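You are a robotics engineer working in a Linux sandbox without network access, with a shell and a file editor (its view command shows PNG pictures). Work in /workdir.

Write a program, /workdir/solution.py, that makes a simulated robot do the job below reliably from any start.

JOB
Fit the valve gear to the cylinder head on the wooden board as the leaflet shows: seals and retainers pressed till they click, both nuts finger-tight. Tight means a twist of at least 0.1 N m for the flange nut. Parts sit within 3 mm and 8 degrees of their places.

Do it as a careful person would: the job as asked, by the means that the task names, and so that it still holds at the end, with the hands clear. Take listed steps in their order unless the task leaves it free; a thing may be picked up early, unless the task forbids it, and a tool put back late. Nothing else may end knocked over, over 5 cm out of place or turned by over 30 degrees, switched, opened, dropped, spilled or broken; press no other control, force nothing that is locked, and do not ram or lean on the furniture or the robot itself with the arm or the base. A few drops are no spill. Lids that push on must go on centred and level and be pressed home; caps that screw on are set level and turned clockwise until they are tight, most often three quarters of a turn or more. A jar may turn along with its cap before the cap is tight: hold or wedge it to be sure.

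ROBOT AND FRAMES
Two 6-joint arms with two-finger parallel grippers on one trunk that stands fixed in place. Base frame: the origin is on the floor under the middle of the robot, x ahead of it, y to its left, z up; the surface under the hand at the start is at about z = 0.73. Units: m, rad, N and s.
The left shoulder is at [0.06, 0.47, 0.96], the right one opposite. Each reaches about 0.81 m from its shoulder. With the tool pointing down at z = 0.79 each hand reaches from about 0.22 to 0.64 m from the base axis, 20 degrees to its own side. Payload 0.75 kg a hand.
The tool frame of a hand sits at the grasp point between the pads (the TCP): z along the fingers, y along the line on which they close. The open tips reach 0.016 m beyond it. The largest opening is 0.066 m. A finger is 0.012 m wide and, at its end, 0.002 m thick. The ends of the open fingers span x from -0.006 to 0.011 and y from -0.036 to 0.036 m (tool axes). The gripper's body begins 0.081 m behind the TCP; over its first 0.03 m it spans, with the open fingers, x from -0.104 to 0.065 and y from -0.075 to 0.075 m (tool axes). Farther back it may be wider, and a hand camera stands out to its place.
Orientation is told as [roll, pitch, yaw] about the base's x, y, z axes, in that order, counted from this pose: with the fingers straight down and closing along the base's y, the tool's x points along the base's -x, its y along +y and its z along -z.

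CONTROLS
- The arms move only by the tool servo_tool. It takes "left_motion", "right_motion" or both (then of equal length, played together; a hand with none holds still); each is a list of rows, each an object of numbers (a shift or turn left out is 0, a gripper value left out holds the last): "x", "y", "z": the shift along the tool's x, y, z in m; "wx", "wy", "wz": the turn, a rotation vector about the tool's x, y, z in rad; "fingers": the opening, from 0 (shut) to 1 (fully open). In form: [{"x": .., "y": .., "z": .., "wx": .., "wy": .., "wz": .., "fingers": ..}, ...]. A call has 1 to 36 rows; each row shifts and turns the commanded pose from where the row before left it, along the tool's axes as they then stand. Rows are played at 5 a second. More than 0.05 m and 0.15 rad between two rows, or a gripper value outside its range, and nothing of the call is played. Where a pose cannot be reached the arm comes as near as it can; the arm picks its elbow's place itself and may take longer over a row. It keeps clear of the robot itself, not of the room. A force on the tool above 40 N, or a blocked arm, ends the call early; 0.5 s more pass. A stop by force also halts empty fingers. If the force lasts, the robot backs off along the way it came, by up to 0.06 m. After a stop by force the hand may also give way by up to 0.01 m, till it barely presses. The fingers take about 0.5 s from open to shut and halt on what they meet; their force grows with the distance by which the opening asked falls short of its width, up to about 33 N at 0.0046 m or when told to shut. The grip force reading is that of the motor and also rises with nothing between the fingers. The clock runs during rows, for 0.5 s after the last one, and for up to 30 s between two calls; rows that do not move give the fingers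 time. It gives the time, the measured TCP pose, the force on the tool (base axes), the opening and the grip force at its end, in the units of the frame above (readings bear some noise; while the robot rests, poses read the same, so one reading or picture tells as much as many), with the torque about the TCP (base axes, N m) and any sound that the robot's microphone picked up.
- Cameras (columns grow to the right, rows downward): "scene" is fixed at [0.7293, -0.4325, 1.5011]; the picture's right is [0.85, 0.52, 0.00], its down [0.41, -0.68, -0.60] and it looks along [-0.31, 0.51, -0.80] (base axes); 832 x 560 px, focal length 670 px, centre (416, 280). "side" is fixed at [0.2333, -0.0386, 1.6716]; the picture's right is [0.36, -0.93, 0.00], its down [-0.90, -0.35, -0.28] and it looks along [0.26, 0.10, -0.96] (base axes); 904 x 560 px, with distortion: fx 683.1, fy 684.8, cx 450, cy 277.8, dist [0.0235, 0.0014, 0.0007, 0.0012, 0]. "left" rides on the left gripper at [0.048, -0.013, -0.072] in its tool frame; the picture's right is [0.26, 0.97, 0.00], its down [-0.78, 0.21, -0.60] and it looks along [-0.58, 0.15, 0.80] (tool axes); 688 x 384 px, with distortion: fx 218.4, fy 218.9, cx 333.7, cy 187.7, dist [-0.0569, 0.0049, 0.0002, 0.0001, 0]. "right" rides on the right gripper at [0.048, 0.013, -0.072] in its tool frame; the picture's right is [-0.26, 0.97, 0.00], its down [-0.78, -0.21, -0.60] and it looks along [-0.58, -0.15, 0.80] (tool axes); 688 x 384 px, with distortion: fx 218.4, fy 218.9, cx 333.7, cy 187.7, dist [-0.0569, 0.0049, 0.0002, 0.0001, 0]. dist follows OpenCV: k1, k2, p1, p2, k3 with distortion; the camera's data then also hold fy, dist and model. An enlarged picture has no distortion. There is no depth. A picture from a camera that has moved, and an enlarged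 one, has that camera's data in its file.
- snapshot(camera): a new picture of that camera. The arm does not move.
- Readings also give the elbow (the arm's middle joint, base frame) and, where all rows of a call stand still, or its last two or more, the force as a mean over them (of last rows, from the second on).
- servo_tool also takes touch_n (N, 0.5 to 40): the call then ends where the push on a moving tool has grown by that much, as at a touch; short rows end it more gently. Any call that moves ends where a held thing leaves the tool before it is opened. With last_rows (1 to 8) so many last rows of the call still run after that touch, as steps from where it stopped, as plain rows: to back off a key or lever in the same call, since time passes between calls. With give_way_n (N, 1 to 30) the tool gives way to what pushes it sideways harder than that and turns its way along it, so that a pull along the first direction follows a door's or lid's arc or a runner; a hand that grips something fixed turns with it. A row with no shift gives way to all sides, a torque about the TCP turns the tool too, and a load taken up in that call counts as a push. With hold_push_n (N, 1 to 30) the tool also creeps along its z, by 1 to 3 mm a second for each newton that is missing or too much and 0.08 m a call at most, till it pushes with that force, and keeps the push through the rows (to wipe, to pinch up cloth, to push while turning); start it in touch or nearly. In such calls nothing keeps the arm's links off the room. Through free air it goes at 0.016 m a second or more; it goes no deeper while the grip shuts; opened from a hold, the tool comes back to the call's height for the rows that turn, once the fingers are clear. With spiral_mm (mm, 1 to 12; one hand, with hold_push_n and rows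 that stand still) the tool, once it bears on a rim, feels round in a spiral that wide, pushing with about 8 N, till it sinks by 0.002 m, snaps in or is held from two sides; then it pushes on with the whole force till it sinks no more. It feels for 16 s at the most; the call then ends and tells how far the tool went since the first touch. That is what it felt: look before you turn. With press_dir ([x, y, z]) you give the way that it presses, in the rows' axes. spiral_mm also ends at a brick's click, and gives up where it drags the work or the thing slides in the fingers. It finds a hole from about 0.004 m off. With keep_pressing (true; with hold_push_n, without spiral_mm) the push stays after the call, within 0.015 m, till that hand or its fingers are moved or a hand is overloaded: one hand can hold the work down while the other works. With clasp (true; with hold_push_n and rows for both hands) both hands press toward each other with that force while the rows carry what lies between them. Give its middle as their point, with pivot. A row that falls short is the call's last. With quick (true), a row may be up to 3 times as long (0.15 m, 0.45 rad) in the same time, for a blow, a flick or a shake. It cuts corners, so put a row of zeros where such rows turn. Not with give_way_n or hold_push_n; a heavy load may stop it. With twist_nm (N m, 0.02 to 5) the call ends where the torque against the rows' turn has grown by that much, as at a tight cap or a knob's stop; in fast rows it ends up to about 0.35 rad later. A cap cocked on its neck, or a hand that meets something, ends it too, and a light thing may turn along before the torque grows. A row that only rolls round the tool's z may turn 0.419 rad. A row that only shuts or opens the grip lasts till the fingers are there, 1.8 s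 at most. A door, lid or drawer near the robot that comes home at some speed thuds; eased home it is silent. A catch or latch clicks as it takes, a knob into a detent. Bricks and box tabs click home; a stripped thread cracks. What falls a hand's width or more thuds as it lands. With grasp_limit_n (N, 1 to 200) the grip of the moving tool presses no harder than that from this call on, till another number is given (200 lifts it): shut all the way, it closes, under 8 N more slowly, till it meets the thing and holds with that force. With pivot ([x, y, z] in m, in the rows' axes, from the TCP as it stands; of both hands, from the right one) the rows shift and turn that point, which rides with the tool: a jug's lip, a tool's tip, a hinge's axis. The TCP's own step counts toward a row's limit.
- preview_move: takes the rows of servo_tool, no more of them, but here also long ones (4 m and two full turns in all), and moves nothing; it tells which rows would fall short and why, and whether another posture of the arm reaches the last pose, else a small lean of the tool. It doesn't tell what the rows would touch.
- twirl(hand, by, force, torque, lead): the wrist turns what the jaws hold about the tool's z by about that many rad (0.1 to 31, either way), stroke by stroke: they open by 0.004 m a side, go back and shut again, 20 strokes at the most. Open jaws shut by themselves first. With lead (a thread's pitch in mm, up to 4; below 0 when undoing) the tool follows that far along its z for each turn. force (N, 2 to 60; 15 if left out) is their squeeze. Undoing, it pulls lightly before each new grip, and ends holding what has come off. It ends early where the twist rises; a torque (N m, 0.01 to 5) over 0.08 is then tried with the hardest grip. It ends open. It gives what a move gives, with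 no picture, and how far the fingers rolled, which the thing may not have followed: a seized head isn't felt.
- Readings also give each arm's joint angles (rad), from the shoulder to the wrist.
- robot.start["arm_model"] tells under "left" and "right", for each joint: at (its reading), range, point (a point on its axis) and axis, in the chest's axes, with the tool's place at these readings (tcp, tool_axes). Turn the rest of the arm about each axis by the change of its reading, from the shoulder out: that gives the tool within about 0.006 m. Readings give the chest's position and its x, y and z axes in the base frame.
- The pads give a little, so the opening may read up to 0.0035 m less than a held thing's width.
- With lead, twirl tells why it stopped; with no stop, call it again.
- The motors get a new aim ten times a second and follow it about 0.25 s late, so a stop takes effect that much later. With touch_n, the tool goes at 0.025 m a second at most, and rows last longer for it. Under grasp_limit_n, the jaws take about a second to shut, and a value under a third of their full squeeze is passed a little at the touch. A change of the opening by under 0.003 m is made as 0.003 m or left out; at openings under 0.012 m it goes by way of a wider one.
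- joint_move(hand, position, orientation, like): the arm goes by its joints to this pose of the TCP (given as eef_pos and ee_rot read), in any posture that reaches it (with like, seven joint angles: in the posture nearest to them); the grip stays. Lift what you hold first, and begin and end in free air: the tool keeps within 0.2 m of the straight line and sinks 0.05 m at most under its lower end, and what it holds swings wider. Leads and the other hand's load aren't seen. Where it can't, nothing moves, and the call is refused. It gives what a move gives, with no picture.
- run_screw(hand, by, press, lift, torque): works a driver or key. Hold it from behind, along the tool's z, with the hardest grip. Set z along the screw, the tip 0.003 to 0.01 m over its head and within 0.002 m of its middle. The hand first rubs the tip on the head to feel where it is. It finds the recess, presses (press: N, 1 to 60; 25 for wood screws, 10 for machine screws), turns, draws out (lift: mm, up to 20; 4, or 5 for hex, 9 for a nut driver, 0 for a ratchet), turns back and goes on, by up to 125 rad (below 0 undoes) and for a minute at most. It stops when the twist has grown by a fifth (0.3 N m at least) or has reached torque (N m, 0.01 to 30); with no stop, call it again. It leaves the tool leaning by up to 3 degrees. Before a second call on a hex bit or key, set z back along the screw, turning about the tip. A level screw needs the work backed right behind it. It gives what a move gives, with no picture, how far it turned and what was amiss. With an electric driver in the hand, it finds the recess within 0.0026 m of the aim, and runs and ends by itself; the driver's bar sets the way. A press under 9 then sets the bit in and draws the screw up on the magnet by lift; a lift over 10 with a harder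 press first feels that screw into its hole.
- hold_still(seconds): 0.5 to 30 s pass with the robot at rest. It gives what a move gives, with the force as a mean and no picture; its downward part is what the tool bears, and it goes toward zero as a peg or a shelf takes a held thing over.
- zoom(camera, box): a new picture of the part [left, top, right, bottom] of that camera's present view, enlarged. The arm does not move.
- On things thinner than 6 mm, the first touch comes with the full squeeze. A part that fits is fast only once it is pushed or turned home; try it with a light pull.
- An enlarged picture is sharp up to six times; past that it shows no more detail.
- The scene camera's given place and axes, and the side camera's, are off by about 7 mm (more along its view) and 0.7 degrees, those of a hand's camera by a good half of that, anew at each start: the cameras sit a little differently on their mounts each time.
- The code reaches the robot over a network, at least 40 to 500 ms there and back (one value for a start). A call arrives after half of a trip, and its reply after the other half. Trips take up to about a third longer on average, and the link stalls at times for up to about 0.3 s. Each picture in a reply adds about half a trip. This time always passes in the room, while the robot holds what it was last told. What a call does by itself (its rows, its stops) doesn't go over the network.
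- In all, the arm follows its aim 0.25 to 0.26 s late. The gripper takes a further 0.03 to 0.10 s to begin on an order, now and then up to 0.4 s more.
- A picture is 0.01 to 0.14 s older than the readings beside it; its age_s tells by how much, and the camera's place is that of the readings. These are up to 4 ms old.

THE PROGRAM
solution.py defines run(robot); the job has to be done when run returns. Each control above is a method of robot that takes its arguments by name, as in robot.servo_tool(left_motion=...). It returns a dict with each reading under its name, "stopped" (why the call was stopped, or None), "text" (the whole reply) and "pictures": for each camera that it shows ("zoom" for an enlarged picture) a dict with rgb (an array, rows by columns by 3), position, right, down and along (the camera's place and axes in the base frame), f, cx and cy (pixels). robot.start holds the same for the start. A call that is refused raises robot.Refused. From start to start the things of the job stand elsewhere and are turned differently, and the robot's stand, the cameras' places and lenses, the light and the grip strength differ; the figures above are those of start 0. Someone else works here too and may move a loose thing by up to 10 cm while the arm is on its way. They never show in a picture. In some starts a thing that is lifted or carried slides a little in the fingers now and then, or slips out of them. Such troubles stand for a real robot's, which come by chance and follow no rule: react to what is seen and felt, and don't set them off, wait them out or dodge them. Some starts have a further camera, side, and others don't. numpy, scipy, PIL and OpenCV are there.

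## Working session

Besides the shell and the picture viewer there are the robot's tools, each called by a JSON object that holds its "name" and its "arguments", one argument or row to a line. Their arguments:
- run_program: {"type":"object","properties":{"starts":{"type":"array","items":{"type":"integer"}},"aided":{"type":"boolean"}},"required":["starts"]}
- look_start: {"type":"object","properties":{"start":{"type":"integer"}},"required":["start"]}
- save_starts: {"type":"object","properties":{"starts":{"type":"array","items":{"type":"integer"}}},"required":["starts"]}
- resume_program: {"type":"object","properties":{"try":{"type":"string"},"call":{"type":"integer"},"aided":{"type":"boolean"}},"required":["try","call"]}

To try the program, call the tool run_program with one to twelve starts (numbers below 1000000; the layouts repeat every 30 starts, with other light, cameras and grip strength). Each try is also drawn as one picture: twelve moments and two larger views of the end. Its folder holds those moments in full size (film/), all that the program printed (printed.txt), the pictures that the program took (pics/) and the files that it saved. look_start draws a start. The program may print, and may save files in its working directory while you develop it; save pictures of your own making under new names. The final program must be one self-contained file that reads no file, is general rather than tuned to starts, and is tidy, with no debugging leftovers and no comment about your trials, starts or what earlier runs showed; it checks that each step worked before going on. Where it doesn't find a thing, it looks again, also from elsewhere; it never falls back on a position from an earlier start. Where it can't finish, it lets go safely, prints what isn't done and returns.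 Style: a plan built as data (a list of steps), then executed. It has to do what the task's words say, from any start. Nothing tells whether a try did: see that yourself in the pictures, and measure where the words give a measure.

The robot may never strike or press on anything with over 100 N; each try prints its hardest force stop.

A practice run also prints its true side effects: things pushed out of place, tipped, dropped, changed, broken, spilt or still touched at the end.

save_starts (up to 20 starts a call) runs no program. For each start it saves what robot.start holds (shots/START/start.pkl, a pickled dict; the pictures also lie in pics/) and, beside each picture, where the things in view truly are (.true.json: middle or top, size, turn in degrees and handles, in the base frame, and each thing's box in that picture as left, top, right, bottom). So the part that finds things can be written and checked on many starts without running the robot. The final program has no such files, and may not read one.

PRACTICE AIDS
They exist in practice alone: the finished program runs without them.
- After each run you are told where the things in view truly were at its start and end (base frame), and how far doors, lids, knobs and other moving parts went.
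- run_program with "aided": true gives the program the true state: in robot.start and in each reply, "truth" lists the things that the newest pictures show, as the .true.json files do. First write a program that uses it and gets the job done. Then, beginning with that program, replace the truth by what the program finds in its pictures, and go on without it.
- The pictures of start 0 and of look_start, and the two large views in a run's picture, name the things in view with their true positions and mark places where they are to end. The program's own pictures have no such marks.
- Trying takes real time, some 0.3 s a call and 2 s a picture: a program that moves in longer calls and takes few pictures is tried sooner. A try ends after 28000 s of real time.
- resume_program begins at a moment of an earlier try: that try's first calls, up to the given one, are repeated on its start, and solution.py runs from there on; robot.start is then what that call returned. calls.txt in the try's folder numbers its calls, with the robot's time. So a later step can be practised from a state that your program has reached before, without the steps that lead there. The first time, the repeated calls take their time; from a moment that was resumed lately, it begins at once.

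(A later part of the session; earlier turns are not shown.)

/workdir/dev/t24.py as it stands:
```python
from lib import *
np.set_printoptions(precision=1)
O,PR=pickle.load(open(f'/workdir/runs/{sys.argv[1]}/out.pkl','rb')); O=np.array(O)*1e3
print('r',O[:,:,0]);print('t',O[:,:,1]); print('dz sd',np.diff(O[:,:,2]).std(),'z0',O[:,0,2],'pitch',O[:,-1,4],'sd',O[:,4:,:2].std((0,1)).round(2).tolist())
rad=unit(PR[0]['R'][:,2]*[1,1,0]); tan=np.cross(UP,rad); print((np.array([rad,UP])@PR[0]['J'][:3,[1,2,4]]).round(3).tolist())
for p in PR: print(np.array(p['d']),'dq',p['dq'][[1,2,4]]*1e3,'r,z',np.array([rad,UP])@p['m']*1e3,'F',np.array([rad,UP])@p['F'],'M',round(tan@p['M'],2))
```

{"name": "run_program", "arguments": {
  "starts": [12]
}}

```text
start 12: the program ran to its end; ended at 189 s after 149 calls; force stops 0; side effects: none; picture: runs/017_start12/film.png
truly, at the start (base frame, m): spring seat middle [0.479, 0.127, 0.752], turned -90.0 degrees; inner valve spring middle [0.536, 0.127, 0.759], turned -90.0 degrees; outer valve spring middle [0.536, 0.18, 0.759], turned -90.0 degrees; spring seat middle [0.479, -0.097, 0.752], turned -90.0 degrees; inner valve spring middle [0.536, -0.097, 0.759], turned -90.0 degrees; outer valve spring middle [0.536, -0.15, 0.759], turned -90.0 degrees; rocker carrier middle [0.595, -0.168, 0.751], turned -90.0 degrees; stem seal middle [0.479, 0.175, 0.748], turned -90.0 degrees; spring retainer middle [0.597, 0.123, 0.748], turned -90.0 degrees; flange nut middle [0.479, 0.22, 0.748], turned -90.0 degrees; stem seal middle [0.479, -0.145, 0.748], turned -90.0 degrees; spring retainer middle [0.597, -0.093, 0.748], turned -90.0 degrees; flange nut middle [0.479, -0.19, 0.748], turned -90.0 degrees; lapped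 cylinder head middle [0.54, 0.016, 0.806], turned -90.0 degrees; parts board middle [0.539, 0.015, 0.742], turned -90.0 degrees; float bowl middle [0.482, -0.27, 0.752], turned -90.0 degrees
truly, at the end (base frame, m): spring seat middle [0.479, 0.127, 0.752], turned -90.0 degrees; inner valve spring middle [0.536, 0.127, 0.759], turned -90.0 degrees; outer valve spring middle [0.536, 0.18, 0.759], turned -90.0 degrees; spring seat middle [0.479, -0.097, 0.752], turned -90.0 degrees; inner valve spring middle [0.536, -0.097, 0.759], turned -90.0 degrees; outer valve spring middle [0.536, -0.15, 0.759], turned -90.0 degrees; rocker carrier middle [0.595, -0.168, 0.751], turned -90.0 degrees; stem seal middle [0.479, 0.175, 0.748], turned -90.0 degrees; spring retainer middle [0.597, 0.123, 0.748], turned -90.0 degrees; flange nut middle [0.479, 0.22, 0.748], turned -90.0 degrees; stem seal middle [0.479, -0.145, 0.748], turned -90.0 degrees; spring retainer middle [0.597, -0.093, 0.748], turned -90.0 degrees; flange nut middle [0.479, -0.19, 0.748], turned -90.0 degrees; lapped cylinder head middle [0.54, 0.016, 0.806], turned -90.0 degrees; parts board middle [0.539, 0.015, 0.742], turned -90.0 degrees; float bowl middle [0.482, -0.27, 0.752], turned -90.0 degrees
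False [1.7 0.  0.3]
```

```bash
cd /workdir/dev; python3 t24.py 017_start12
```

```text
r [[-2.3 -2.  -1.3  1.6 -0.3 -1.  -0.8  0.4  1.5  0.5]
 [-0.   0.2  0.4 -0.6 -0.6 -1.1  0.6  0.6  0.  -0.2]
 [ 0.2 -0.3 -0.4 -0.1 -0.4 -0.7 -0.6  1.2 -0.2  0.1]
 [-0.1 -0.  -0.2 -0.7 -1.6 -0.6  0.4  1.6 -0.  -1.4]
 [-0.8 -0.6 -0.5  0.3  1.  -1.3 -1.2 -0.6  1.8 -1.6]
 [ 1.2 -0.5 -1.1 -1.3  1.6  0.9 -0.3 -1.1 -2.   0.3]
 [-0.6 -0.8  0.5 -0.4 -0.1  0.3 -0.1 -0.2  0.2 -0. ]
 [ 0.5  0.5 -0.1 -1.2 -1.   0.4  0.5  1.1 -3.  -0.9]
 [-0.5 -0.2 -0.7 -1.3 -0.5  1.8  0.8 -0.5 -0.1  0.2]
 [-0.1 -0.4 -0.1 -0.8  0.3  0.8 -0.2  0.4  0.2 -0.4]]
t [[-2.  -1.4 -0.4 -0.4  0.4  0.7  1.1 -0.3 -0.4  0.5]
 [-0.5 -0.2 -0.1 -0.1 -0.1 -0.1 -0.5 -0.2  0.2  0.1]
 [-0.3 -0.1  0.2  1.6  0.5 -0.3 -0.5  0.  -0.1  0.1]
 [-0.1  0.   0.1  0.2  0.   0.5  0.6  0.8 -1.1 -2. ]
 [-0.1 -0.3 -0.5 -0.4 -0.4 -0.6  0.8  0.9  1.   0.4]
 [-0.7 -1.  -1.2 -0.1  1.   0.7  1.1 -0.  -0.2 -0.2]
 [ 1.1  1.   0.1 -0.2 -0.2 -0.4 -0.6 -0.4 -0.   0.2]
 [-0.5 -0.4  0.2  0.3  0.4  0.2  0.3 -0.2 -0.   0.2]
 [-0.5 -1.1 -1.1 -0.3 -0.4  0.   1.2  1.3 -0.1 -0. ]
 [-0.4 -0.3 -0.5 -0.6 -0.5 -0.1  0.2 -0.   0.7  0.4]]
dz sd 1.7243386603937068 z0 [-10.8  -0.6   0.2   0.2  -2.6   1.6  -0.6   1.3  -0.3   0.5] pitch [ 4.6  6.2  0.8  6.4 11.7  3.6  0.   5.1 -2.5  0.7] sd [0.95, 0.58]
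[[-0.23, -0.386, -0.19], [-0.592, -0.329, -0.101]]
[20. 12. 14.] dq [ 0.6 -2.6  5.2] r,z [0.1 0.2] F [-5.3  9.7] M -0.49
[20 12 20] dq [ 1.3 -3.7  5.6] r,z [0.3 0.1] F [-1.2 10.3] M -0.46
[20. 12. 26.] dq [ 1.1 -6.2 13.3] r,z [-0.2  0.2] F [-0.  9.] M -0.53
[20. 12. 32.] dq [ 1.2 -7.1 15.9] r,z [-0.4  0.2] F [2.1 9.6] M -0.58
[20. 12. 38.] dq [  1.2 -10.8  29.6] r,z [-1.6  0.1] F [2.6 9.3] M -0.58
[20. 12. 26.] dq [  1.6 -12.1  31.6] r,z [-1.6 -0. ] F [ 0.9 10. ] M -0.43
[20 12 20] dq [  1.8 -12.1  31.6] r,z [-1.6 -0. ] F [ 4.6 12. ] M 0.22
[20. 12. 14.] dq [  1.5 -10.   26.9] r,z [-1.4 -0.1] F [ 3.4 16. ] M 0.47
[20. 12.  8.] dq [ 1.2 -9.3 26.3] r,z [-1.5 -0.1] F [-4.7 15.4] M 0.05
[20. 12.  2.] dq [ 0.9 -7.  21.2] r,z [-1.4 -0.2] F [-1.6 19.5] M 0.63
[20. 12. -4.] dq [ 0.5 -5.9 19.4] r,z [-1.4 -0.1] F [-5.4 19.1] M 0.62
[20. 12.  8.] dq [ 0.6 -5.8 19.5] r,z [-1.3 -0.1] F [-4.  18.1] M 0.21
[20. 12. 14.] dq [ 0.1 -5.2 19.4] r,z [-1.5 -0.1] F [-6.3 15.6] M -0.26
[35.  20.  24.5] dq [-0.2 -5.  19.6] r,z [-1.6 -0. ] F [ 5.7 18.3] M -0.47
[35 20 35] dq [-0.6 -4.1 19. ] r,z [-1.7  0. ] F [13.5 16.8] M 0.29
[35.  20.  45.5] dq [-0.5 -6.5 25.2] r,z [-2.   0.1] F [ 6.2 13.4] M -0.66
[35. 20. 56.] dq [-0.6 -7.2 28. ] r,z [-2.2  0.2] F [10.2 13.3] M -0.69
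[35.  20.  66.5] dq [-1.1 -7.9 33.6] r,z [-2.9  0.2] F [12.  13.3] M -0.74
[35.  20.  45.5] dq [-1.  -7.9 34.5] r,z [-3.1 -0. ] F [ 8.6 13.4] M -0.31
[35 20 35] dq [-0.8 -8.2 34.8] r,z [-3.1 -0. ] F [ 6.1 16.1] M 0.11
[35.  20.  24.5] dq [-0.8 -7.7 33.1] r,z [-3.  -0.1] F [ 3.4 19.6] M 0.3
[35. 20. 14.] dq [-2.1 -1.9 22.1] r,z [-2.8 -0.2] F [ 0.8 25.6] M 0.61
[35.  20.   3.5] dq [-2.1 -1.4 20.7] r,z [-2.8 -0.2] F [-10.2  25.8] M 0.31
[35. 20. -7.] dq [-2.1 -0.8 19.6] r,z [-2.8 -0.3] F [-15.5  28.4] M 0.64
[35. 20. 14.] dq [-2.3 -0.7 20.3] r,z [-2.8 -0.2] F [-10.3  25.4] M -0.06
[35.  20.  24.5] dq [-2.5 -0.7 20.2] r,z [-2.9 -0.2] F [-6.5 22.6] M -0.25
[0 0 0] dq [-0.4 -4.1 17.4] r,z [-1.5  0. ] F [-15.8   9.5] M 0.41
```

```bash
cd /workdir; ls; ls src dev runs; wc -l src/*.py; cat src/a_geo.py src/d_arm.py
```

```text
dev
pics
runs
shots
solution.py
src
start0
v
dev:
arm0.py
arm1.py
base.py
cal.pkl
cal2.pkl
e1.py
e10.py
e11.py
e2.py
e3.py
e4.py
e5.py
e6.py
e7.py
e8.py
e9.py
fitm.py
head.pkl
headm.py
hook.py
lib.py
mk.sh
mont.py
mount.pkl
plot.py
poses.pkl
rs.py
sh.py
t1.py
t10.py
t11.py
t12.py
t13.py
t14.py
t15.py
t16.py
t17.py
t18.py
t19.py
t2.py
t20.py
t21.py
t22.py
t23.py
t24.py
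t25.py
t3.py
t4.py
t5.py
t6.py
t7.py
t8.py
t9.py
tq.py
tq2.py
tr.py
vis0.py

runs:
003_start0
004_start1
005_start0
006_start0
007_start1
007_start12
007_start24
008_start1
008_start2
009_start1
010_start1
010_start2
011_start1
012_start12
012_start5
013_start12
014_start12
015_start12
016_start12
017_start12

src:
a_geo.py
b_shape1.py
b_shape2.py
c_view.py
d_arm.py
e_kit.py
f_cell.py
g_parts.py
h_work.py
   88 src/a_geo.py
  122 src/b_shape1.py
  118 src/b_shape2.py
  193 src/c_view.py
  221 src/d_arm.py
   54 src/e_kit.py
   92 src/f_cell.py
  143 src/g_parts.py
  170 src/h_work.py
 1201 total
from dataclasses import dataclass
from functools import lru_cache

import cv2
import numpy as np
from scipy.optimize import least_squares, lsq_linear
from scipy.spatial import ConvexHull
from scipy.spatial.transform import Rotation

MM = 1e-3
DEG = np.pi / 180
UP = np.array([0.0, 0.0, 1.0])
FINGERS_DOWN = np.diag([-1.0, 1.0, -1.0])
TABLE = 0.73
WIDE = 0.066


class Trouble(Exception):
    """A step did not work out."""


# ---------------------------------------------------------------- geometry

def rot(vector):
    return cv2.Rodrigues(np.array(vector, float))[0]


def rotvec(matrix):
    return Rotation.from_matrix(matrix).as_rotvec()


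def unit(v):
    return v / (np.linalg.norm(v, axis=-1, keepdims=True) + 1e-12)


def frame(position=(0, 0, 0), turn=np.eye(3)):
    pose = np.eye(4)
    pose[:3, :3], pose[:3, 3] = turn, position
    return pose


def inverse(pose):
    return frame(-pose[:3, :3].T @ pose[:3, 3], pose[:3, :3].T)


def carry(pose, points):
    return np.asarray(points) @ pose[:3, :3].T + pose[:3, 3]


def shifted(pose, shift):
    return frame(shift) @ pose


def nudged(pose, step):
    """The pose shifted by step[:3] and turned about its own origin by step[3:]."""
    return frame(pose[:3, 3] + step[:3], rot(step[3:]) @ pose[:3, :3])


def difference(pose, other):
    return np.r_[pose[:3, 3] - other[:3, 3], rotvec(pose[:3, :3] @ other[:3, :3].T)]


def turned(pose, centre, vector):
    return frame(centre, rot(vector)) @ shifted(pose, -np.asarray(centre))


def upright(position, yaw=0.0):
    return frame(position, rot(UP * yaw))


def yaw_of(pose):
    return np.arctan2(pose[1, 0], pose[0, 0])


def square(matrix):
    u, _, v = np.linalg.svd(matrix)
    return u @ v


def leaning(heading, tilt):
    """Tool axes with the fingers leaning towards heading and closing along a level line."""
    return rot(UP * heading) @ rot([0, -tilt, 0]) @ FINGERS_DOWN


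def grid(*axes):
    return np.stack(np.meshgrid(*axes, indexing='ij'), -1).reshape(-1, len(axes))


# ---------------------------------------------------------------- arms

class Arm:
    """One arm: its kinematics, the errors of its readings, and moves that allow for its friction."""
    JOINTS = [0, 1, 3, 4, 5, 6]
    SAG = np.array([0, -12, 1, 0, 0, 0]) * 1e-3
    FRICTION = np.array([2.3, 22, 7, 2.5, 2.5, 2.5]) * 1e-3
    STIFFNESS = np.array([200, 265, 227, 30, 45, 10])
    DOUBT = np.array([0.05] * 6 + [0.004] * 3 + [0.007] * 3 + [0.02] * 4)

    def __init__(self, robot, name):
        self.robot, self.name = robot, name
        start, model = robot.start, robot.start['arm_model'][name]
        chest = frame(start['chest position'], square(np.transpose(start['chest axes'])))
        self.home, self.limits = np.array(model['at'])[self.JOINTS], np.array(model['range'])[self.JOINTS]
        self.pivots = carry(chest, np.array(model['point'])[self.JOINTS])
        self.axes = unit(np.array(model['axis'])[self.JOINTS]) @ chest[:3, :3].T
        self.rest = chest @ frame(model['tcp'], square(np.transpose(model['tool_axes'])))
        self.shoulder = self.pivots[1]
        self.mount = inverse(self.rest) @ camera_frame(start['pictures'][name])
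        self.errors, self.grip = np.zeros(len(self.DOUBT)), np.eye(4)
        self.read(start)
        self.aim, self.way = self.q, np.zeros(6)
        self.command = self.chain(self.q + self.lead(self.q))[0]

    def chain(self, q):
        """The tool's pose as the robot reads it at these joint angles, and its Jacobian."""
        turn, shift, axes, pivots = np.eye(3), np.zeros(3), [], []
        for axis, pivot, angle in zip(self.axes, self.pivots, q - self.home):
            axes.append(turn @ axis)
            pivots.append(turn @ pivot + shift)
            turn = turn @ rot(axis * angle)
            shift = pivots[-1] - turn @ pivot
        pose = frame(shift, turn) @ self.rest
        return pose, np.c_[np.cross(axes, pose[:3, 3] - pivots), axes].T

    def bent(self, q, errors):
        """The true joint angles: the readings with their offsets and what the weight bends."""
        levers = self.chain(q)[1][2, 1:5] / [0.5, 0.4, 0.2, 0.2]
        return q + errors[:6] + np.r_[0, errors[12:] * levers, 0]

    def camera(self, q, errors=None):
        errors = self.errors if errors is None else errors
        return self.chain(self.bent(q, errors))[0] @ nudged(self.mount, errors[6:12])

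    def tool(self, q=None):
        """Where the grasp point truly is."""
        return self.chain(self.bent(self.q if q is None else q, self.errors))[0] @ self.grip

    def solve(self, pose, q):
        for _ in range(40):
            now, jacobian = self.chain(q)
            gap = difference(pose, now)
            if np.abs(gap).max() < 1e-5:
                return q
            step = np.linalg.solve(jacobian.T @ jacobian + 1e-6 * np.eye(6), jacobian.T @ gap)
            q = np.clip(q + step * min(1, 0.4 / np.abs(step).max()), *self.limits.T)
        return None

    def joints_for(self, pose, seed=None):
        """The readings at which the tool truly has this pose; None if it is out of easy reach."""
        true = self.solve(pose @ inverse(self.grip), self.bent(self.aim if seed is None else seed, self.errors))
        if true is None:
            return None
        q = true
        for _ in range(3):
            q = q + true - self.bent(q, self.errors)
        inside = (q > self.limits[:, 0] + 0.06) & (q < self.limits[:, 1] - 0.06)
        return q if inside.all() else None

    def heading_to(self, point):
        return np.arctan2(point[1] - self.shoulder[1], point[0] - self.shoulder[0])

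    def read(self, reply):
        def field(key):
            return np.array(reply[f'{self.name}_{key}'])

        q = field('joint angles')[self.JOINTS]
        pose, jacobian = self.chain(q)
        told = frame(field('eef_pos'), Rotation.from_euler('xyz', field('ee_rot')).as_matrix() @ FINGERS_DOWN)
        weights = np.array([10, 10, 10, 1, 1, 1])
        self.q = q + np.linalg.lstsq(np.vstack([weights[:, None] * jacobian, 1.4 * np.eye(6)]),
                                     np.r_[weights * difference(told, pose), np.zeros(6)], rcond=None)[0]
        self.width, self.reply = float(field('grip_width')), reply

    def posture(self, pose):
        """The usual posture for a pose, if it keeps the elbow and the wrist bent."""
        q = self.joints_for(pose, np.r_[self.heading_to(pose[:3, 3]), self.home[1:3], 0, 0.9, 0])
        return q if q is not None and q[2] > 0.3 and q[4] > 0.12 else None

    def line(self, pose, step=0.02, start=None):
        """Joint angles along the straight line to a pose."""
        q = self.aim if start is None else start
        origin = self.tool(q)
        gap = difference(pose, origin)
        count = int(np.ceil(max(np.linalg.norm(gap[:3]) / step, np.linalg.norm(gap[3:]) / 0.1, 0.1) - 0.01))
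        path = []
        for share in np.arange(1, count + 1) / count:
            q = self.joints_for(nudged(origin, gap * share), q)
            if q is None:
                raise Trouble(f'out of the {self.name} arm\'s reach')
            path.append(q)
        return path

    def swing(self, q, start=None):
        """Joint angles along the straight line in joint space."""
        start = self.aim if start is None else start
        far = np.linalg.norm(self.tool(q)[:3, 3] - self.tool(start)[:3, 3])
        count = int(max(far / 0.025, np.abs(q - start).max() / 0.1)) + 2
        return [start + (q - start) * (0.5 - 0.5 * np.cos(np.pi * (k + 1) / count)) for k in range(count)]

    def rows_to(self, command):
        gap = difference(command, self.command)
        count = int(max(np.linalg.norm(gap[:3]) / 0.049, np.linalg.norm(gap[3:]) / 0.145)) + 1
        rows = []
        for _ in range(count):
            step = gap.reshape(2, 3) / count @ self.command[:3, :3]
            rows.append(dict(zip(('x', 'y', 'z', 'wx', 'wy', 'wz'), step.ravel().tolist())))
            self.command = nudged(self.command, gap / count)
        return rows

    def lead(self, q):
        """What each joint must be told beyond q, for the weight and for friction."""
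        load = np.r_[1, abs(self.chain(q)[1][2, 1]) / 0.55, 1, 1, 1, 1]
        return load * (self.SAG + self.FRICTION * self.way)

    def rows(self, path):
        rows = []
        for q in path:
            self.way = np.clip(self.way + (q - self.aim) / 0.002, -1, 1)
            self.aim = q
            rows += self.rows_to(self.chain(q + self.lead(q))[0])
        return rows

    def play(self, rows, **options):
        """Plays rows; tells whether they all ran."""
        for first in range(0, len(rows), 36):
            self.read(self.robot.servo_tool(**{f'{self.name}_motion': rows[first:first + 36]}, **options))
            if self.reply['stopped']:
                self.aim, self.way, self.command = self.q, np.zeros(6), self.chain(self.q)[0]
                return False
        return True

    def settle(self, gain=0.4):
        """Takes the place where the arm has come to rest in free air for its aim."""
        implied = self.chain(self.q + self.lead(self.q))[0]
        self.command = nudged(self.command, difference(implied, self.command) * ([1] * 3 + [gain] * 3))
        self.aim = self.solve(self.command, self.q) - self.lead(self.q)

    def move(self, path, opening=None):
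        """A move through free air."""
        rows = self.rows(path) + [{'x': 0.0}]
        if opening is not None:
            rows[0]['fingers'] = finger_order(opening)
        if not self.play(rows):
            raise Trouble(f'the {self.name} arm was stopped: {self.reply["stopped"]}')

    def set_fingers(self, opening, force=200):
        self.play([{'fingers': finger_order(opening)}, {'x': 0.0}], grasp_limit_n=force)

    def miss(self, goal, point):
        """How far a point of the tool is from where the goal would have it."""
        return carry(self.tool(), point) - carry(goal, point)

    def jacobian(self, point):
        """How a point of the tool shifts, and the tool turns, with each joint."""
        pose, jacobian = self.chain(self.bent(self.q, self.errors))
        lever = carry(pose @ self.grip, point) - pose[:3, 3]
        return np.vstack([jacobian[:3] + np.cross(jacobian[3:].T, lever).T, jacobian[3:]])

    def steer(self, point, advance, shift, turn):
        """A joint step for an advance, bent by a shift and a turn without turning back a joint that bears weight."""
        jacobian = self.jacobian(point)
        plain = np.linalg.solve(jacobian, np.r_[advance, 0, 0, 0])
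        leeway = np.array([1, 0.6, 0.6, 1, 0.8, 1]) * np.abs(plain) + [0.005, 1e-5, 1e-5, 0.0005, 0.002, 0.0005]
        weights = 1 / np.array([0.00005, 0.00005, 0.001, 0.004, 0.004, 0.004])
        bend = lsq_linear(np.vstack([weights[:, None] * jacobian, np.diag(1 / leeway)]),
                          np.r_[weights * np.r_[shift, turn], np.zeros(6)], (-leeway, leeway), 'bvls').x
        return plain + bend

    def lower(self, goal, point, slant=np.zeros(3), slack=0.005):
        """Goes down to a pose in short steps, steering by the readings. Tells whether it got there."""
        least = np.inf
        while (miss := self.miss(goal, point))[2] > 0.0009:
            lag = self.miss(self.tool(self.aim), point)[2]
            least = min(least, lag)
            drop = max(miss[2] / np.ceil(miss[2] / 0.0036), 0.0024)
            aside, turn = (miss - slant * miss[2]) * [1, 1, 0], difference(self.tool(), goal)[3:]
            gain = 0.5 + 0.3 * min(1, np.linalg.norm(aside) / 0.002)
            step = self.steer(point, -(UP + slant) * drop, -gain * aside, -0.3 * turn)
            if lag - least > slack or not self.play(self.rows([self.aim + step])):
                return False
        return True

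    def look(self, point, radius):
        """An enlarged picture from the hand's camera of what lies within radius of a point."""
        picture = zoom(self.robot, self.name, self.camera(self.q), point, radius)
        q = self.solve(camera_frame(picture) @ inverse(self.mount), self.q)
        self.q = self.q if q is None else q
        return View(picture, self.camera(self.q))


def finger_order(opening):
    return float(np.clip((opening - 0.0007) / 0.0652, 0, 1))


def zoom(robot, camera, pose, point, radius):
    lens = robot.start['pictures'][camera]
    height, width = lens['rgb'].shape[:2]
    local = carry(inverse(pose), point)
    ray = local[:2] / max(local[2], 0.01)
    k1, k2 = lens.get('dist', (0, 0))[:2]
    squared = min(ray @ ray, 4.0)
    centre = np.array([lens['cx'], lens['cy']]) + lens['f'] * ray * (1 + k1 * squared + k2 * squared ** 2)
    half = np.clip(lens['f'] * radius / max(local[2], 0.01) * np.sqrt(1 + squared), height / 12, height / 2)
    half = np.array([half * width / height, half])
    centre = np.clip(centre, half, [width, height] - half)
    box = np.rint(np.r_[centre - half, centre + half]).astype(int).tolist()
    return robot.zoom(camera=camera, box=box)['pictures']['zoom']
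```

```bash
cd /workdir; cat src/b_shape1.py src/b_shape2.py src/e_kit.py
```

```text
# ---------------------------------------------------------------- shapes (sizes in mm)

def circle(x, y, radius, z, count):
    angle = (np.arange(count) + 0.5) * 2 * np.pi / count
    c, s = np.cos(angle), np.sin(angle)
    return np.c_[x + radius * c, y + radius * s, z + 0 * c], np.c_[-s, c, 0 * c]


def segment(a, b, count):
    a, b = np.asarray(a, float), np.asarray(b, float)
    along = (np.arange(count)[:, None] + 0.5) / count
    return a + along * (b - a), np.tile(unit(b - a), (count, 1))


def joined(edges):
    return np.vstack([e[0] for e in edges]), np.vstack([e[1] for e in edges])


def polygon(corners, z, spacing):
    corners = np.c_[corners, np.full(len(corners), z)]
    return joined([segment(a, b, max(1, round(np.linalg.norm(b - a) / spacing)))
                   for a, b in zip(corners, np.roll(corners, -1, 0))])


def limbs(eye, cone, count):
    """The two outlines of an upright cone (x, y, r0, z0, r1, z1) as seen from eye."""
    x, y, r0, z0, r1, z1 = cone
    reach = r0 + (r1 - r0) / (z1 - z0) * (eye[2] - z0)
    middle = np.arctan2(eye[1] - y, eye[0] - x)
    half = np.arccos(np.clip(reach / np.hypot(eye[0] - x, eye[1] - y), -1, 1))
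    return joined([segment([x + r0 * np.cos(a), y + r0 * np.sin(a), z0],
                           [x + r1 * np.cos(a), y + r1 * np.sin(a), z1], count)
                   for a in (middle - half, middle + half)])


def behind_cones(points, eye, cones, slack=0.1):
    """Which points the upright cones hide from eye."""
    if not len(cones):
        return np.zeros(len(points), bool)
    x, y, r0, z0, r1, z1 = np.asarray(cones, float).T
    px, py, pz = points.T[:, :, None]
    dx, dy, dz = (eye - points).T[:, :, None]
    dz = np.where(np.abs(dz) < 1e-9, 1e-9, dz)
    ends = np.array([z0 + slack - pz, z1 - slack - pz]) / dz
    low, high = np.maximum(ends.min(0), 0), np.minimum(ends.max(0), 1)
    slope = (r1 - r0) / (z1 - z0)
    r, dr, px, py = r0 - slack + slope * (pz - z0), slope * dz, px - x, py - y
    a, b, c = dx * dx + dy * dy - dr * dr, px * dx + py * dy - r * dr, px * px + py * py - r * r
    nearest = np.clip(-b / np.maximum(a, 1e-9), low, np.maximum(high, low))
    t = np.array([low, high, nearest])
    return ((high > low) & ((a * t * t + 2 * b * t + c).min(0) < 0)).any(1)


def behind_block(points, eye, planes, slack=0.0):
    """Which points a convex block, given by its planes, hides from eye."""
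    start = points @ planes[:, :3].T + planes[:, 3] + slack
    rate = (eye - points) @ planes[:, :3].T
    cross = -start / np.where(np.abs(rate) < 1e-12, 1e-12, rate)
    enter = np.where(rate < 0, cross, 0).max(1, initial=0)
    leave = np.where(rate >= 0, cross, 1).min(1, initial=1)
    return enter < leave


class Shape:
    """Gives the edges that show from a point of view: places and directions, in its own frame."""
    cones = ()
    middle = np.zeros(3)

    def edges(self, eye):
        points, directions = self.outline(eye / MM)
        keep = ~self.hides(points, eye / MM)
        return points[keep] * MM, directions[keep]

    def hides(self, points, eye):
        return behind_cones(points, eye, self.cones)

    def columns(self):
        return np.array([(0, 0, self.radius, self.height)])


class Head(Shape):
    """The cylinder head, with its origin on the deck between the valve stems."""
    STEMS = ((-24.0, 0.0), (24.0, 0.0))
    STUDS = ((0.0, -32.0), (0.0, 32.0))
    STEM = ((4.9, 0, 4.9, 14.8), (4.9, 14.8, 4.2, 16), (2.65, 16, 2.65, 44.8), (2.65, 44.8, 1.87, 46))
    STUD = ((9.41, 0, 7.96, 40), (3.61, 40, 3.61, 58.5), (3.91, 58.5, 3.91, 70), (3.91, 70, 2.9, 72))
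    RIM = ((32.48, -50.16), (37.28, -48.47), (43.16, -44.11), (46.64, -37.57), (47.9, -30.58), (47.9, 21.89),
           (46.77, 34.37), (42.34, 55.12), (39.21, 60.97), (34.75, 64.75), (29.73, 66.31))
    RIM_HEIGHT, RIM_WIDTH, HEIGHT = 4.57, 3.56, 56.0
    middle = np.array([0, 0, 0.025])

    def __init__(self):
        self.cones = [xy + c for xy in self.STEMS for c in self.STEM]
        self.cones += [xy + c for xy in self.STUDS for c in self.STUD]
        half = np.array(self.RIM)
        self.corners = np.vstack([half, half[::-1] * [-1, 1]])
        outer, self.rim_way = polygon(self.corners, self.RIM_HEIGHT, 3.0)
        self.inward = np.cross(UP, self.rim_way)
        self.inner = outer + self.RIM_WIDTH * self.inward
        angle = np.linspace(-np.pi / 2, np.pi / 2, 7)
        end = np.c_[23.38 + 6.83 * np.cos(angle), 6.83 * np.sin(angle)]
        slot = polygon(np.vstack([end, -end]) + [0, 53.83], 0, 3.6)
        self.flat = joined([(outer, self.rim_way), (self.inner, self.rim_way), slot])
        rings = [circle(x, y, r, z, n) for x, y in self.STEMS
                 for r, z, n in ((4.9, 0, 16), (4.2, 16, 16), (2.65, 16, 10), (1.87, 46, 10))]
        rings += [circle(x, y, r, z, n) for x, y in self.STUDS
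                  for r, z, n in ((9.41, 0, 24), (7.96, 40, 24), (3.61, 40, 12), (3.91, 58.5, 12), (2.9, 72, 12))]
        self.fixed = joined([self.flat] + rings)

    def columns(self):
        """Upright cylinders (x, y, radius, top) that stand for it as an obstacle."""
        posts = [(x, y, max(r0, r1), top) for x, y, r0, _, r1, top in self.cones]
        rim = [(x, y, 2.5, self.RIM_HEIGHT) for x, y, _ in (self.inner - self.RIM_WIDTH / 2 * self.inward)[::2]]
        return np.array(posts + rim + [(0, 0, 73, 0)] + [(x, y, 30, 0) for x, y in grid([-33, 33], [-44, 44])]) * MM

    def outline(self, eye):
        facing = (unit(eye - self.inner) * self.inward).sum(1) > 0.25
        foot = self.inner[facing] * [1, 1, 0], self.rim_way[facing]
        sides = [limbs(eye, c, round((c[5] - c[3]) / 2.4)) for c in self.cones if c[5] - c[3] > 3]
        return joined([self.fixed, foot] + sides)


class Ring(Shape):
    """A turned part, with its origin in the middle of its foot. The profile runs up its outside."""
    period = 0.0

    def __init__(self, profile, marks):
        self.cones = [(0, 0, *a, *b) for a, b in zip(profile, profile[1:]) if b[1] - a[1] > 0.25]
        self.fixed = joined([circle(0, 0, r, z, int(16 + 4 * r)) for r, z in marks])
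        self.radius, self.height = np.max(profile, 0) * MM
        self.middle = UP * self.height / 2
        self.top = joined([circle(0, 0, r, marks[-1][1], int(16 + 4 * r)) for r, z in marks if marks[-1][1] - z < 1])

    def outline(self, eye):
        return joined([self.fixed] + [limbs(eye, c, round(c[5] - c[3]) + 1) for c in self.cones if c[5] - c[3] > 2])


class Nut(Ring):
    period = 60 * DEG

    def __init__(self, flats=14.13, flange=8.98, brim=0.98, neck=2.0, height=12.1, bore=4.3):
        super().__init__([(flange, 0), (flange, brim), (flats / 2, neck), (flats / 2, height)],
                         [(flange, 0), (flange, brim), (bore, height)])
        angles = (np.arange(6) + 0.5) * self.period
        corners = np.c_[np.cos(angles), np.sin(angles)] * flats / 3 ** 0.5
        self.fixed = joined([self.fixed, polygon(corners, height, 0.9)]
                            + [segment([x, y, neck], [x, y, height], 9) for x, y in corners])
        self.block = ConvexHull([(x, y, z) for x, y in corners for z in (neck, height)]).equations
        self.cones, self.top = self.cones[:-1], joined([self.top, polygon(corners * 0.98, height, 0.9)])

    def outline(self, eye):
        return self.fixed

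    def hides(self, points, eye):
        return super().hides(points, eye) | behind_block(points, eye, self.block, 0.1)


class Spring(Shape):
    """A coil of twelve straight pieces a turn, with its origin in the middle of its foot."""
    period = 360 * DEG

    def __init__(self, coil, wire, turns, levels):
        steps = np.arange(round(turns[-1] * 12) + 1) / 12
        knots = np.c_[coil * np.cos(steps * 2 * np.pi), coil * np.sin(steps * 2 * np.pi), np.interp(steps, turns, levels)]
        self.path, self.way = joined([segment(a, b, 2) for a, b in zip(knots, knots[1:])])
        self.coil, self.wire = coil, wire
        self.radius, self.height = (coil + wire) * MM, (levels[-1] + wire) * MM
        self.middle = UP * self.height / 2
        self.top = joined([circle(0, 0, coil * 0.98 + side * wire, levels[-1] - wire, 40) for side in (-1, 1)])

    def outline(self, eye):
        across = self.wire * unit(np.cross(self.way, eye - self.path))
        return np.vstack([self.path + across, self.path - across]), np.vstack([self.way, self.way])

    def hides(self, points, eye):
        sight = unit(eye - self.path)
        local = eye - points
        nearer = np.linalg.norm(local, axis=1)[:, None] - np.linalg.norm(eye - self.path, axis=1) > 1.5 * self.wire
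        cover = np.hypot(self.wire * 0.9, 0.08 * self.coil) / np.linalg.norm(eye - self.path, axis=1)
        return (nearer & (unit(local) @ sight.T > np.cos(cover))).any(1)


class Carrier(Shape):
    """The rocker carrier, its bar along y, with its origin in the middle of its foot."""
    period = 180 * DEG

    def __init__(self, width=8.98, length=41.9, height=18.06, bore=4.46, arm=5.0, reach=24.0, tip=17.0):
        corners = np.array([(1, 1), (-1, 1), (-1, -1), (1, -1)]) * [width, length]
        self.top = joined([polygon(corners, height, 1.5)] + [circle(0, y, bore, height, 30) for _, y in Head.STUDS])
        self.fixed = joined([self.top, polygon(corners, 0, 2.5)] + [segment([x, y, 0], [x, y, height], 9) for x, y in corners])
        self.block = ConvexHull([(x, y, z) for x, y in corners for z in (0, height)]).equations
        self.rocker = ConvexHull(grid([-reach - arm, reach + arm], [-arm, arm], [3, tip - 2])).equations
        self.radius, self.height = np.hypot(width, length) * MM, height * MM
        self.middle = UP * self.height / 2

    def outline(self, eye):
        return self.fixed

    def hides(self, points, eye):
        return behind_block(points, eye, self.block, 0.1) | behind_block(points, eye, self.rocker)

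    def columns(self):
        return np.array([(0, y, 11, 18) for y in range(-33, 34, 11)] + [(x, 0, 6, 18) for x in (-24, -15, 15, 24)]) * MM


class Fingers(Shape):
    """The two fingers at an opening, in the frame of the tool."""
    CORNER = np.array([7.94, 0, 15.77])

    def __init__(self, opening):
        self.opening, edges, self.blocks = opening / MM, [], []
        for side in (-1, 1):
            tip, middle, root = (self.section(side, back) for back in (0, 36, 75))
            edges += [segment(tip[k], middle[k], 30) for k in range(3)] + [segment(tip[0], tip[1], 14)]
            self.blocks.append(ConvexHull(np.vstack([tip, root])).equations)
        self.fixed = joined(edges)

    def section(self, side, back):
        inner = self.opening / 2 + 0.097 * back
        outer = inner + 1.64 + 0.352 * back
        rear, front = -2.02 - 0.355 * back, self.CORNER[0] + 0.194 * back
        return np.c_[[rear, front, front, rear], side * np.array([inner, inner, outer, outer]), [self.CORNER[2] - back] * 4]

    def outline(self, eye):
        return self.fixed

    def hides(self, points, eye):
        return behind_block(points, eye, self.blocks[0], 0.1) | behind_block(points, eye, self.blocks[1], 0.1)

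    def skin(self):
        """Points all over the fingers, and over the face of the gripper's body."""
        points = [grid(np.linspace(-104, 65, 18), np.linspace(-75, 75, 16), [-81])]
        for side in (-1, 1):
            for back in np.r_[0:20:2.5, 20:76:5]:
                corners = self.section(side, back)
                points += [corners, polygon(corners[:, :2], corners[0, 2], 5.0)[0]]
            points.append(grid(np.linspace(-28, 30, 8), side * (self.opening / 2 + np.array([4, 18, 32])), [-40, -55, -70]))
        return np.vstack(points) * MM


# ---------------------------------------------------------------- the kit (sizes in mm)

@dataclass(eq=False)
class Kind:
    name: str
    shape: Shape
    count: int
    tint: tuple         # how warm, how green and how bright it is
    width: float        # across the grip
    corner: float       # of the fingertips, above its foot
    release: float      # height of its foot above the deck where it is let go
    seated: float       # the same where it belongs
    stand: float = 0.0  # height of its foot above the board where it lies ready
    ahead: float = 2.0  # of its middle, before the corner of the fingertips

    def grasp(self, tilt):
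        """The tool's pose on a part that stands at the origin."""
        axes = leaning(0, tilt)
        return frame((np.array([-self.ahead, 0, self.corner]) - axes @ Fingers.CORNER) * MM, axes)

    def likeness(self, rgb):
        total = rgb.sum(-1) + 20
        red, green, blue = np.moveaxis(rgb, -1, 0) / total
        gaps = np.stack([red - blue, (2 * green - red - blue) / 1.73, np.log(total / 330)], -1) - self.tint
        return np.exp(-0.5 * np.square(gaps / [0.11, 0.045, 0.6]).sum(-1)).astype(np.float32)


SEAT = Kind('spring seat', Ring([(13.87, 0), (13.87, 0.7), (13.2, 1.8), (6.54, 1.8), (6.54, 4.6), (6.2, 4.95)],
                                [(13.87, 0.4), (6.54, 1.8), (6.54, 4.6), (5.41, 4.95)]),
            2, (0.28, 0.08, 0.1), width=27.7, corner=-3.5, release=12.5, seated=0, stand=8)
SEAL = Kind('stem seal', Ring([(6.33, 0), (6.33, 5.76), (6.19, 5.76), (6.19, 11.43), (5.5, 12)],
                              [(6.33, 0), (6.33, 5.76), (6.33, 8.65), (6.33, 9.69), (6.19, 11.43), (2.9, 12)]),
            2, (0.03, 0.21, -0.5), width=12.6, corner=4, release=25, seated=11)
INNER = Kind('inner spring', Spring(8.41, 1.0, (0, 0.75, 7.25, 8), (1, 2.2, 31.8, 33)),
             2, (-0.24, -0.065, -0.4), width=18.8, corner=20, release=4, seated=1.8)
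OUTER = Kind('outer spring', Spring(12.0, 1.5, (0, 0.75, 5.25, 6), (1.5, 3.3, 30.7, 32.5)),
             2, (0.11, 0.01, -0.6), width=27, corner=20, release=4, seated=1.8)
RETAINER = Kind('retainer', Ring([(6, 0), (6, 5.82), (13.5, 5.82), (13.5, 10.89), (13.02, 11.5)],
                                 [(13.5, 5.82), (13.5, 10.89), (13.02, 11.5), (5.69, 11.5), (2.98, 11.5)]),
                2, (0.04, 0.01, 0.3), width=27, corner=4, release=34, seated=30)
CARRIER = Kind('rocker carrier', Carrier(), 1, (0.04, 0.01, 0.3), width=18, corner=5, release=41, seated=40, ahead=24)
NUT = Kind('flange nut', Nut(), 2, (0.31, 0.07, -0.2), width=14.1, corner=4, release=60, seated=58)
KINDS = (SEAT, SEAL, INNER, OUTER, RETAINER, CARRIER, NUT)


@dataclass(eq=False)
class Part:
    kind: Kind
    pose: np.ndarray
    score: float = 0.0
    post: tuple = None       # where on the head it has been put
    held: np.ndarray = None  # its pose in the frame of the tool that holds it
```

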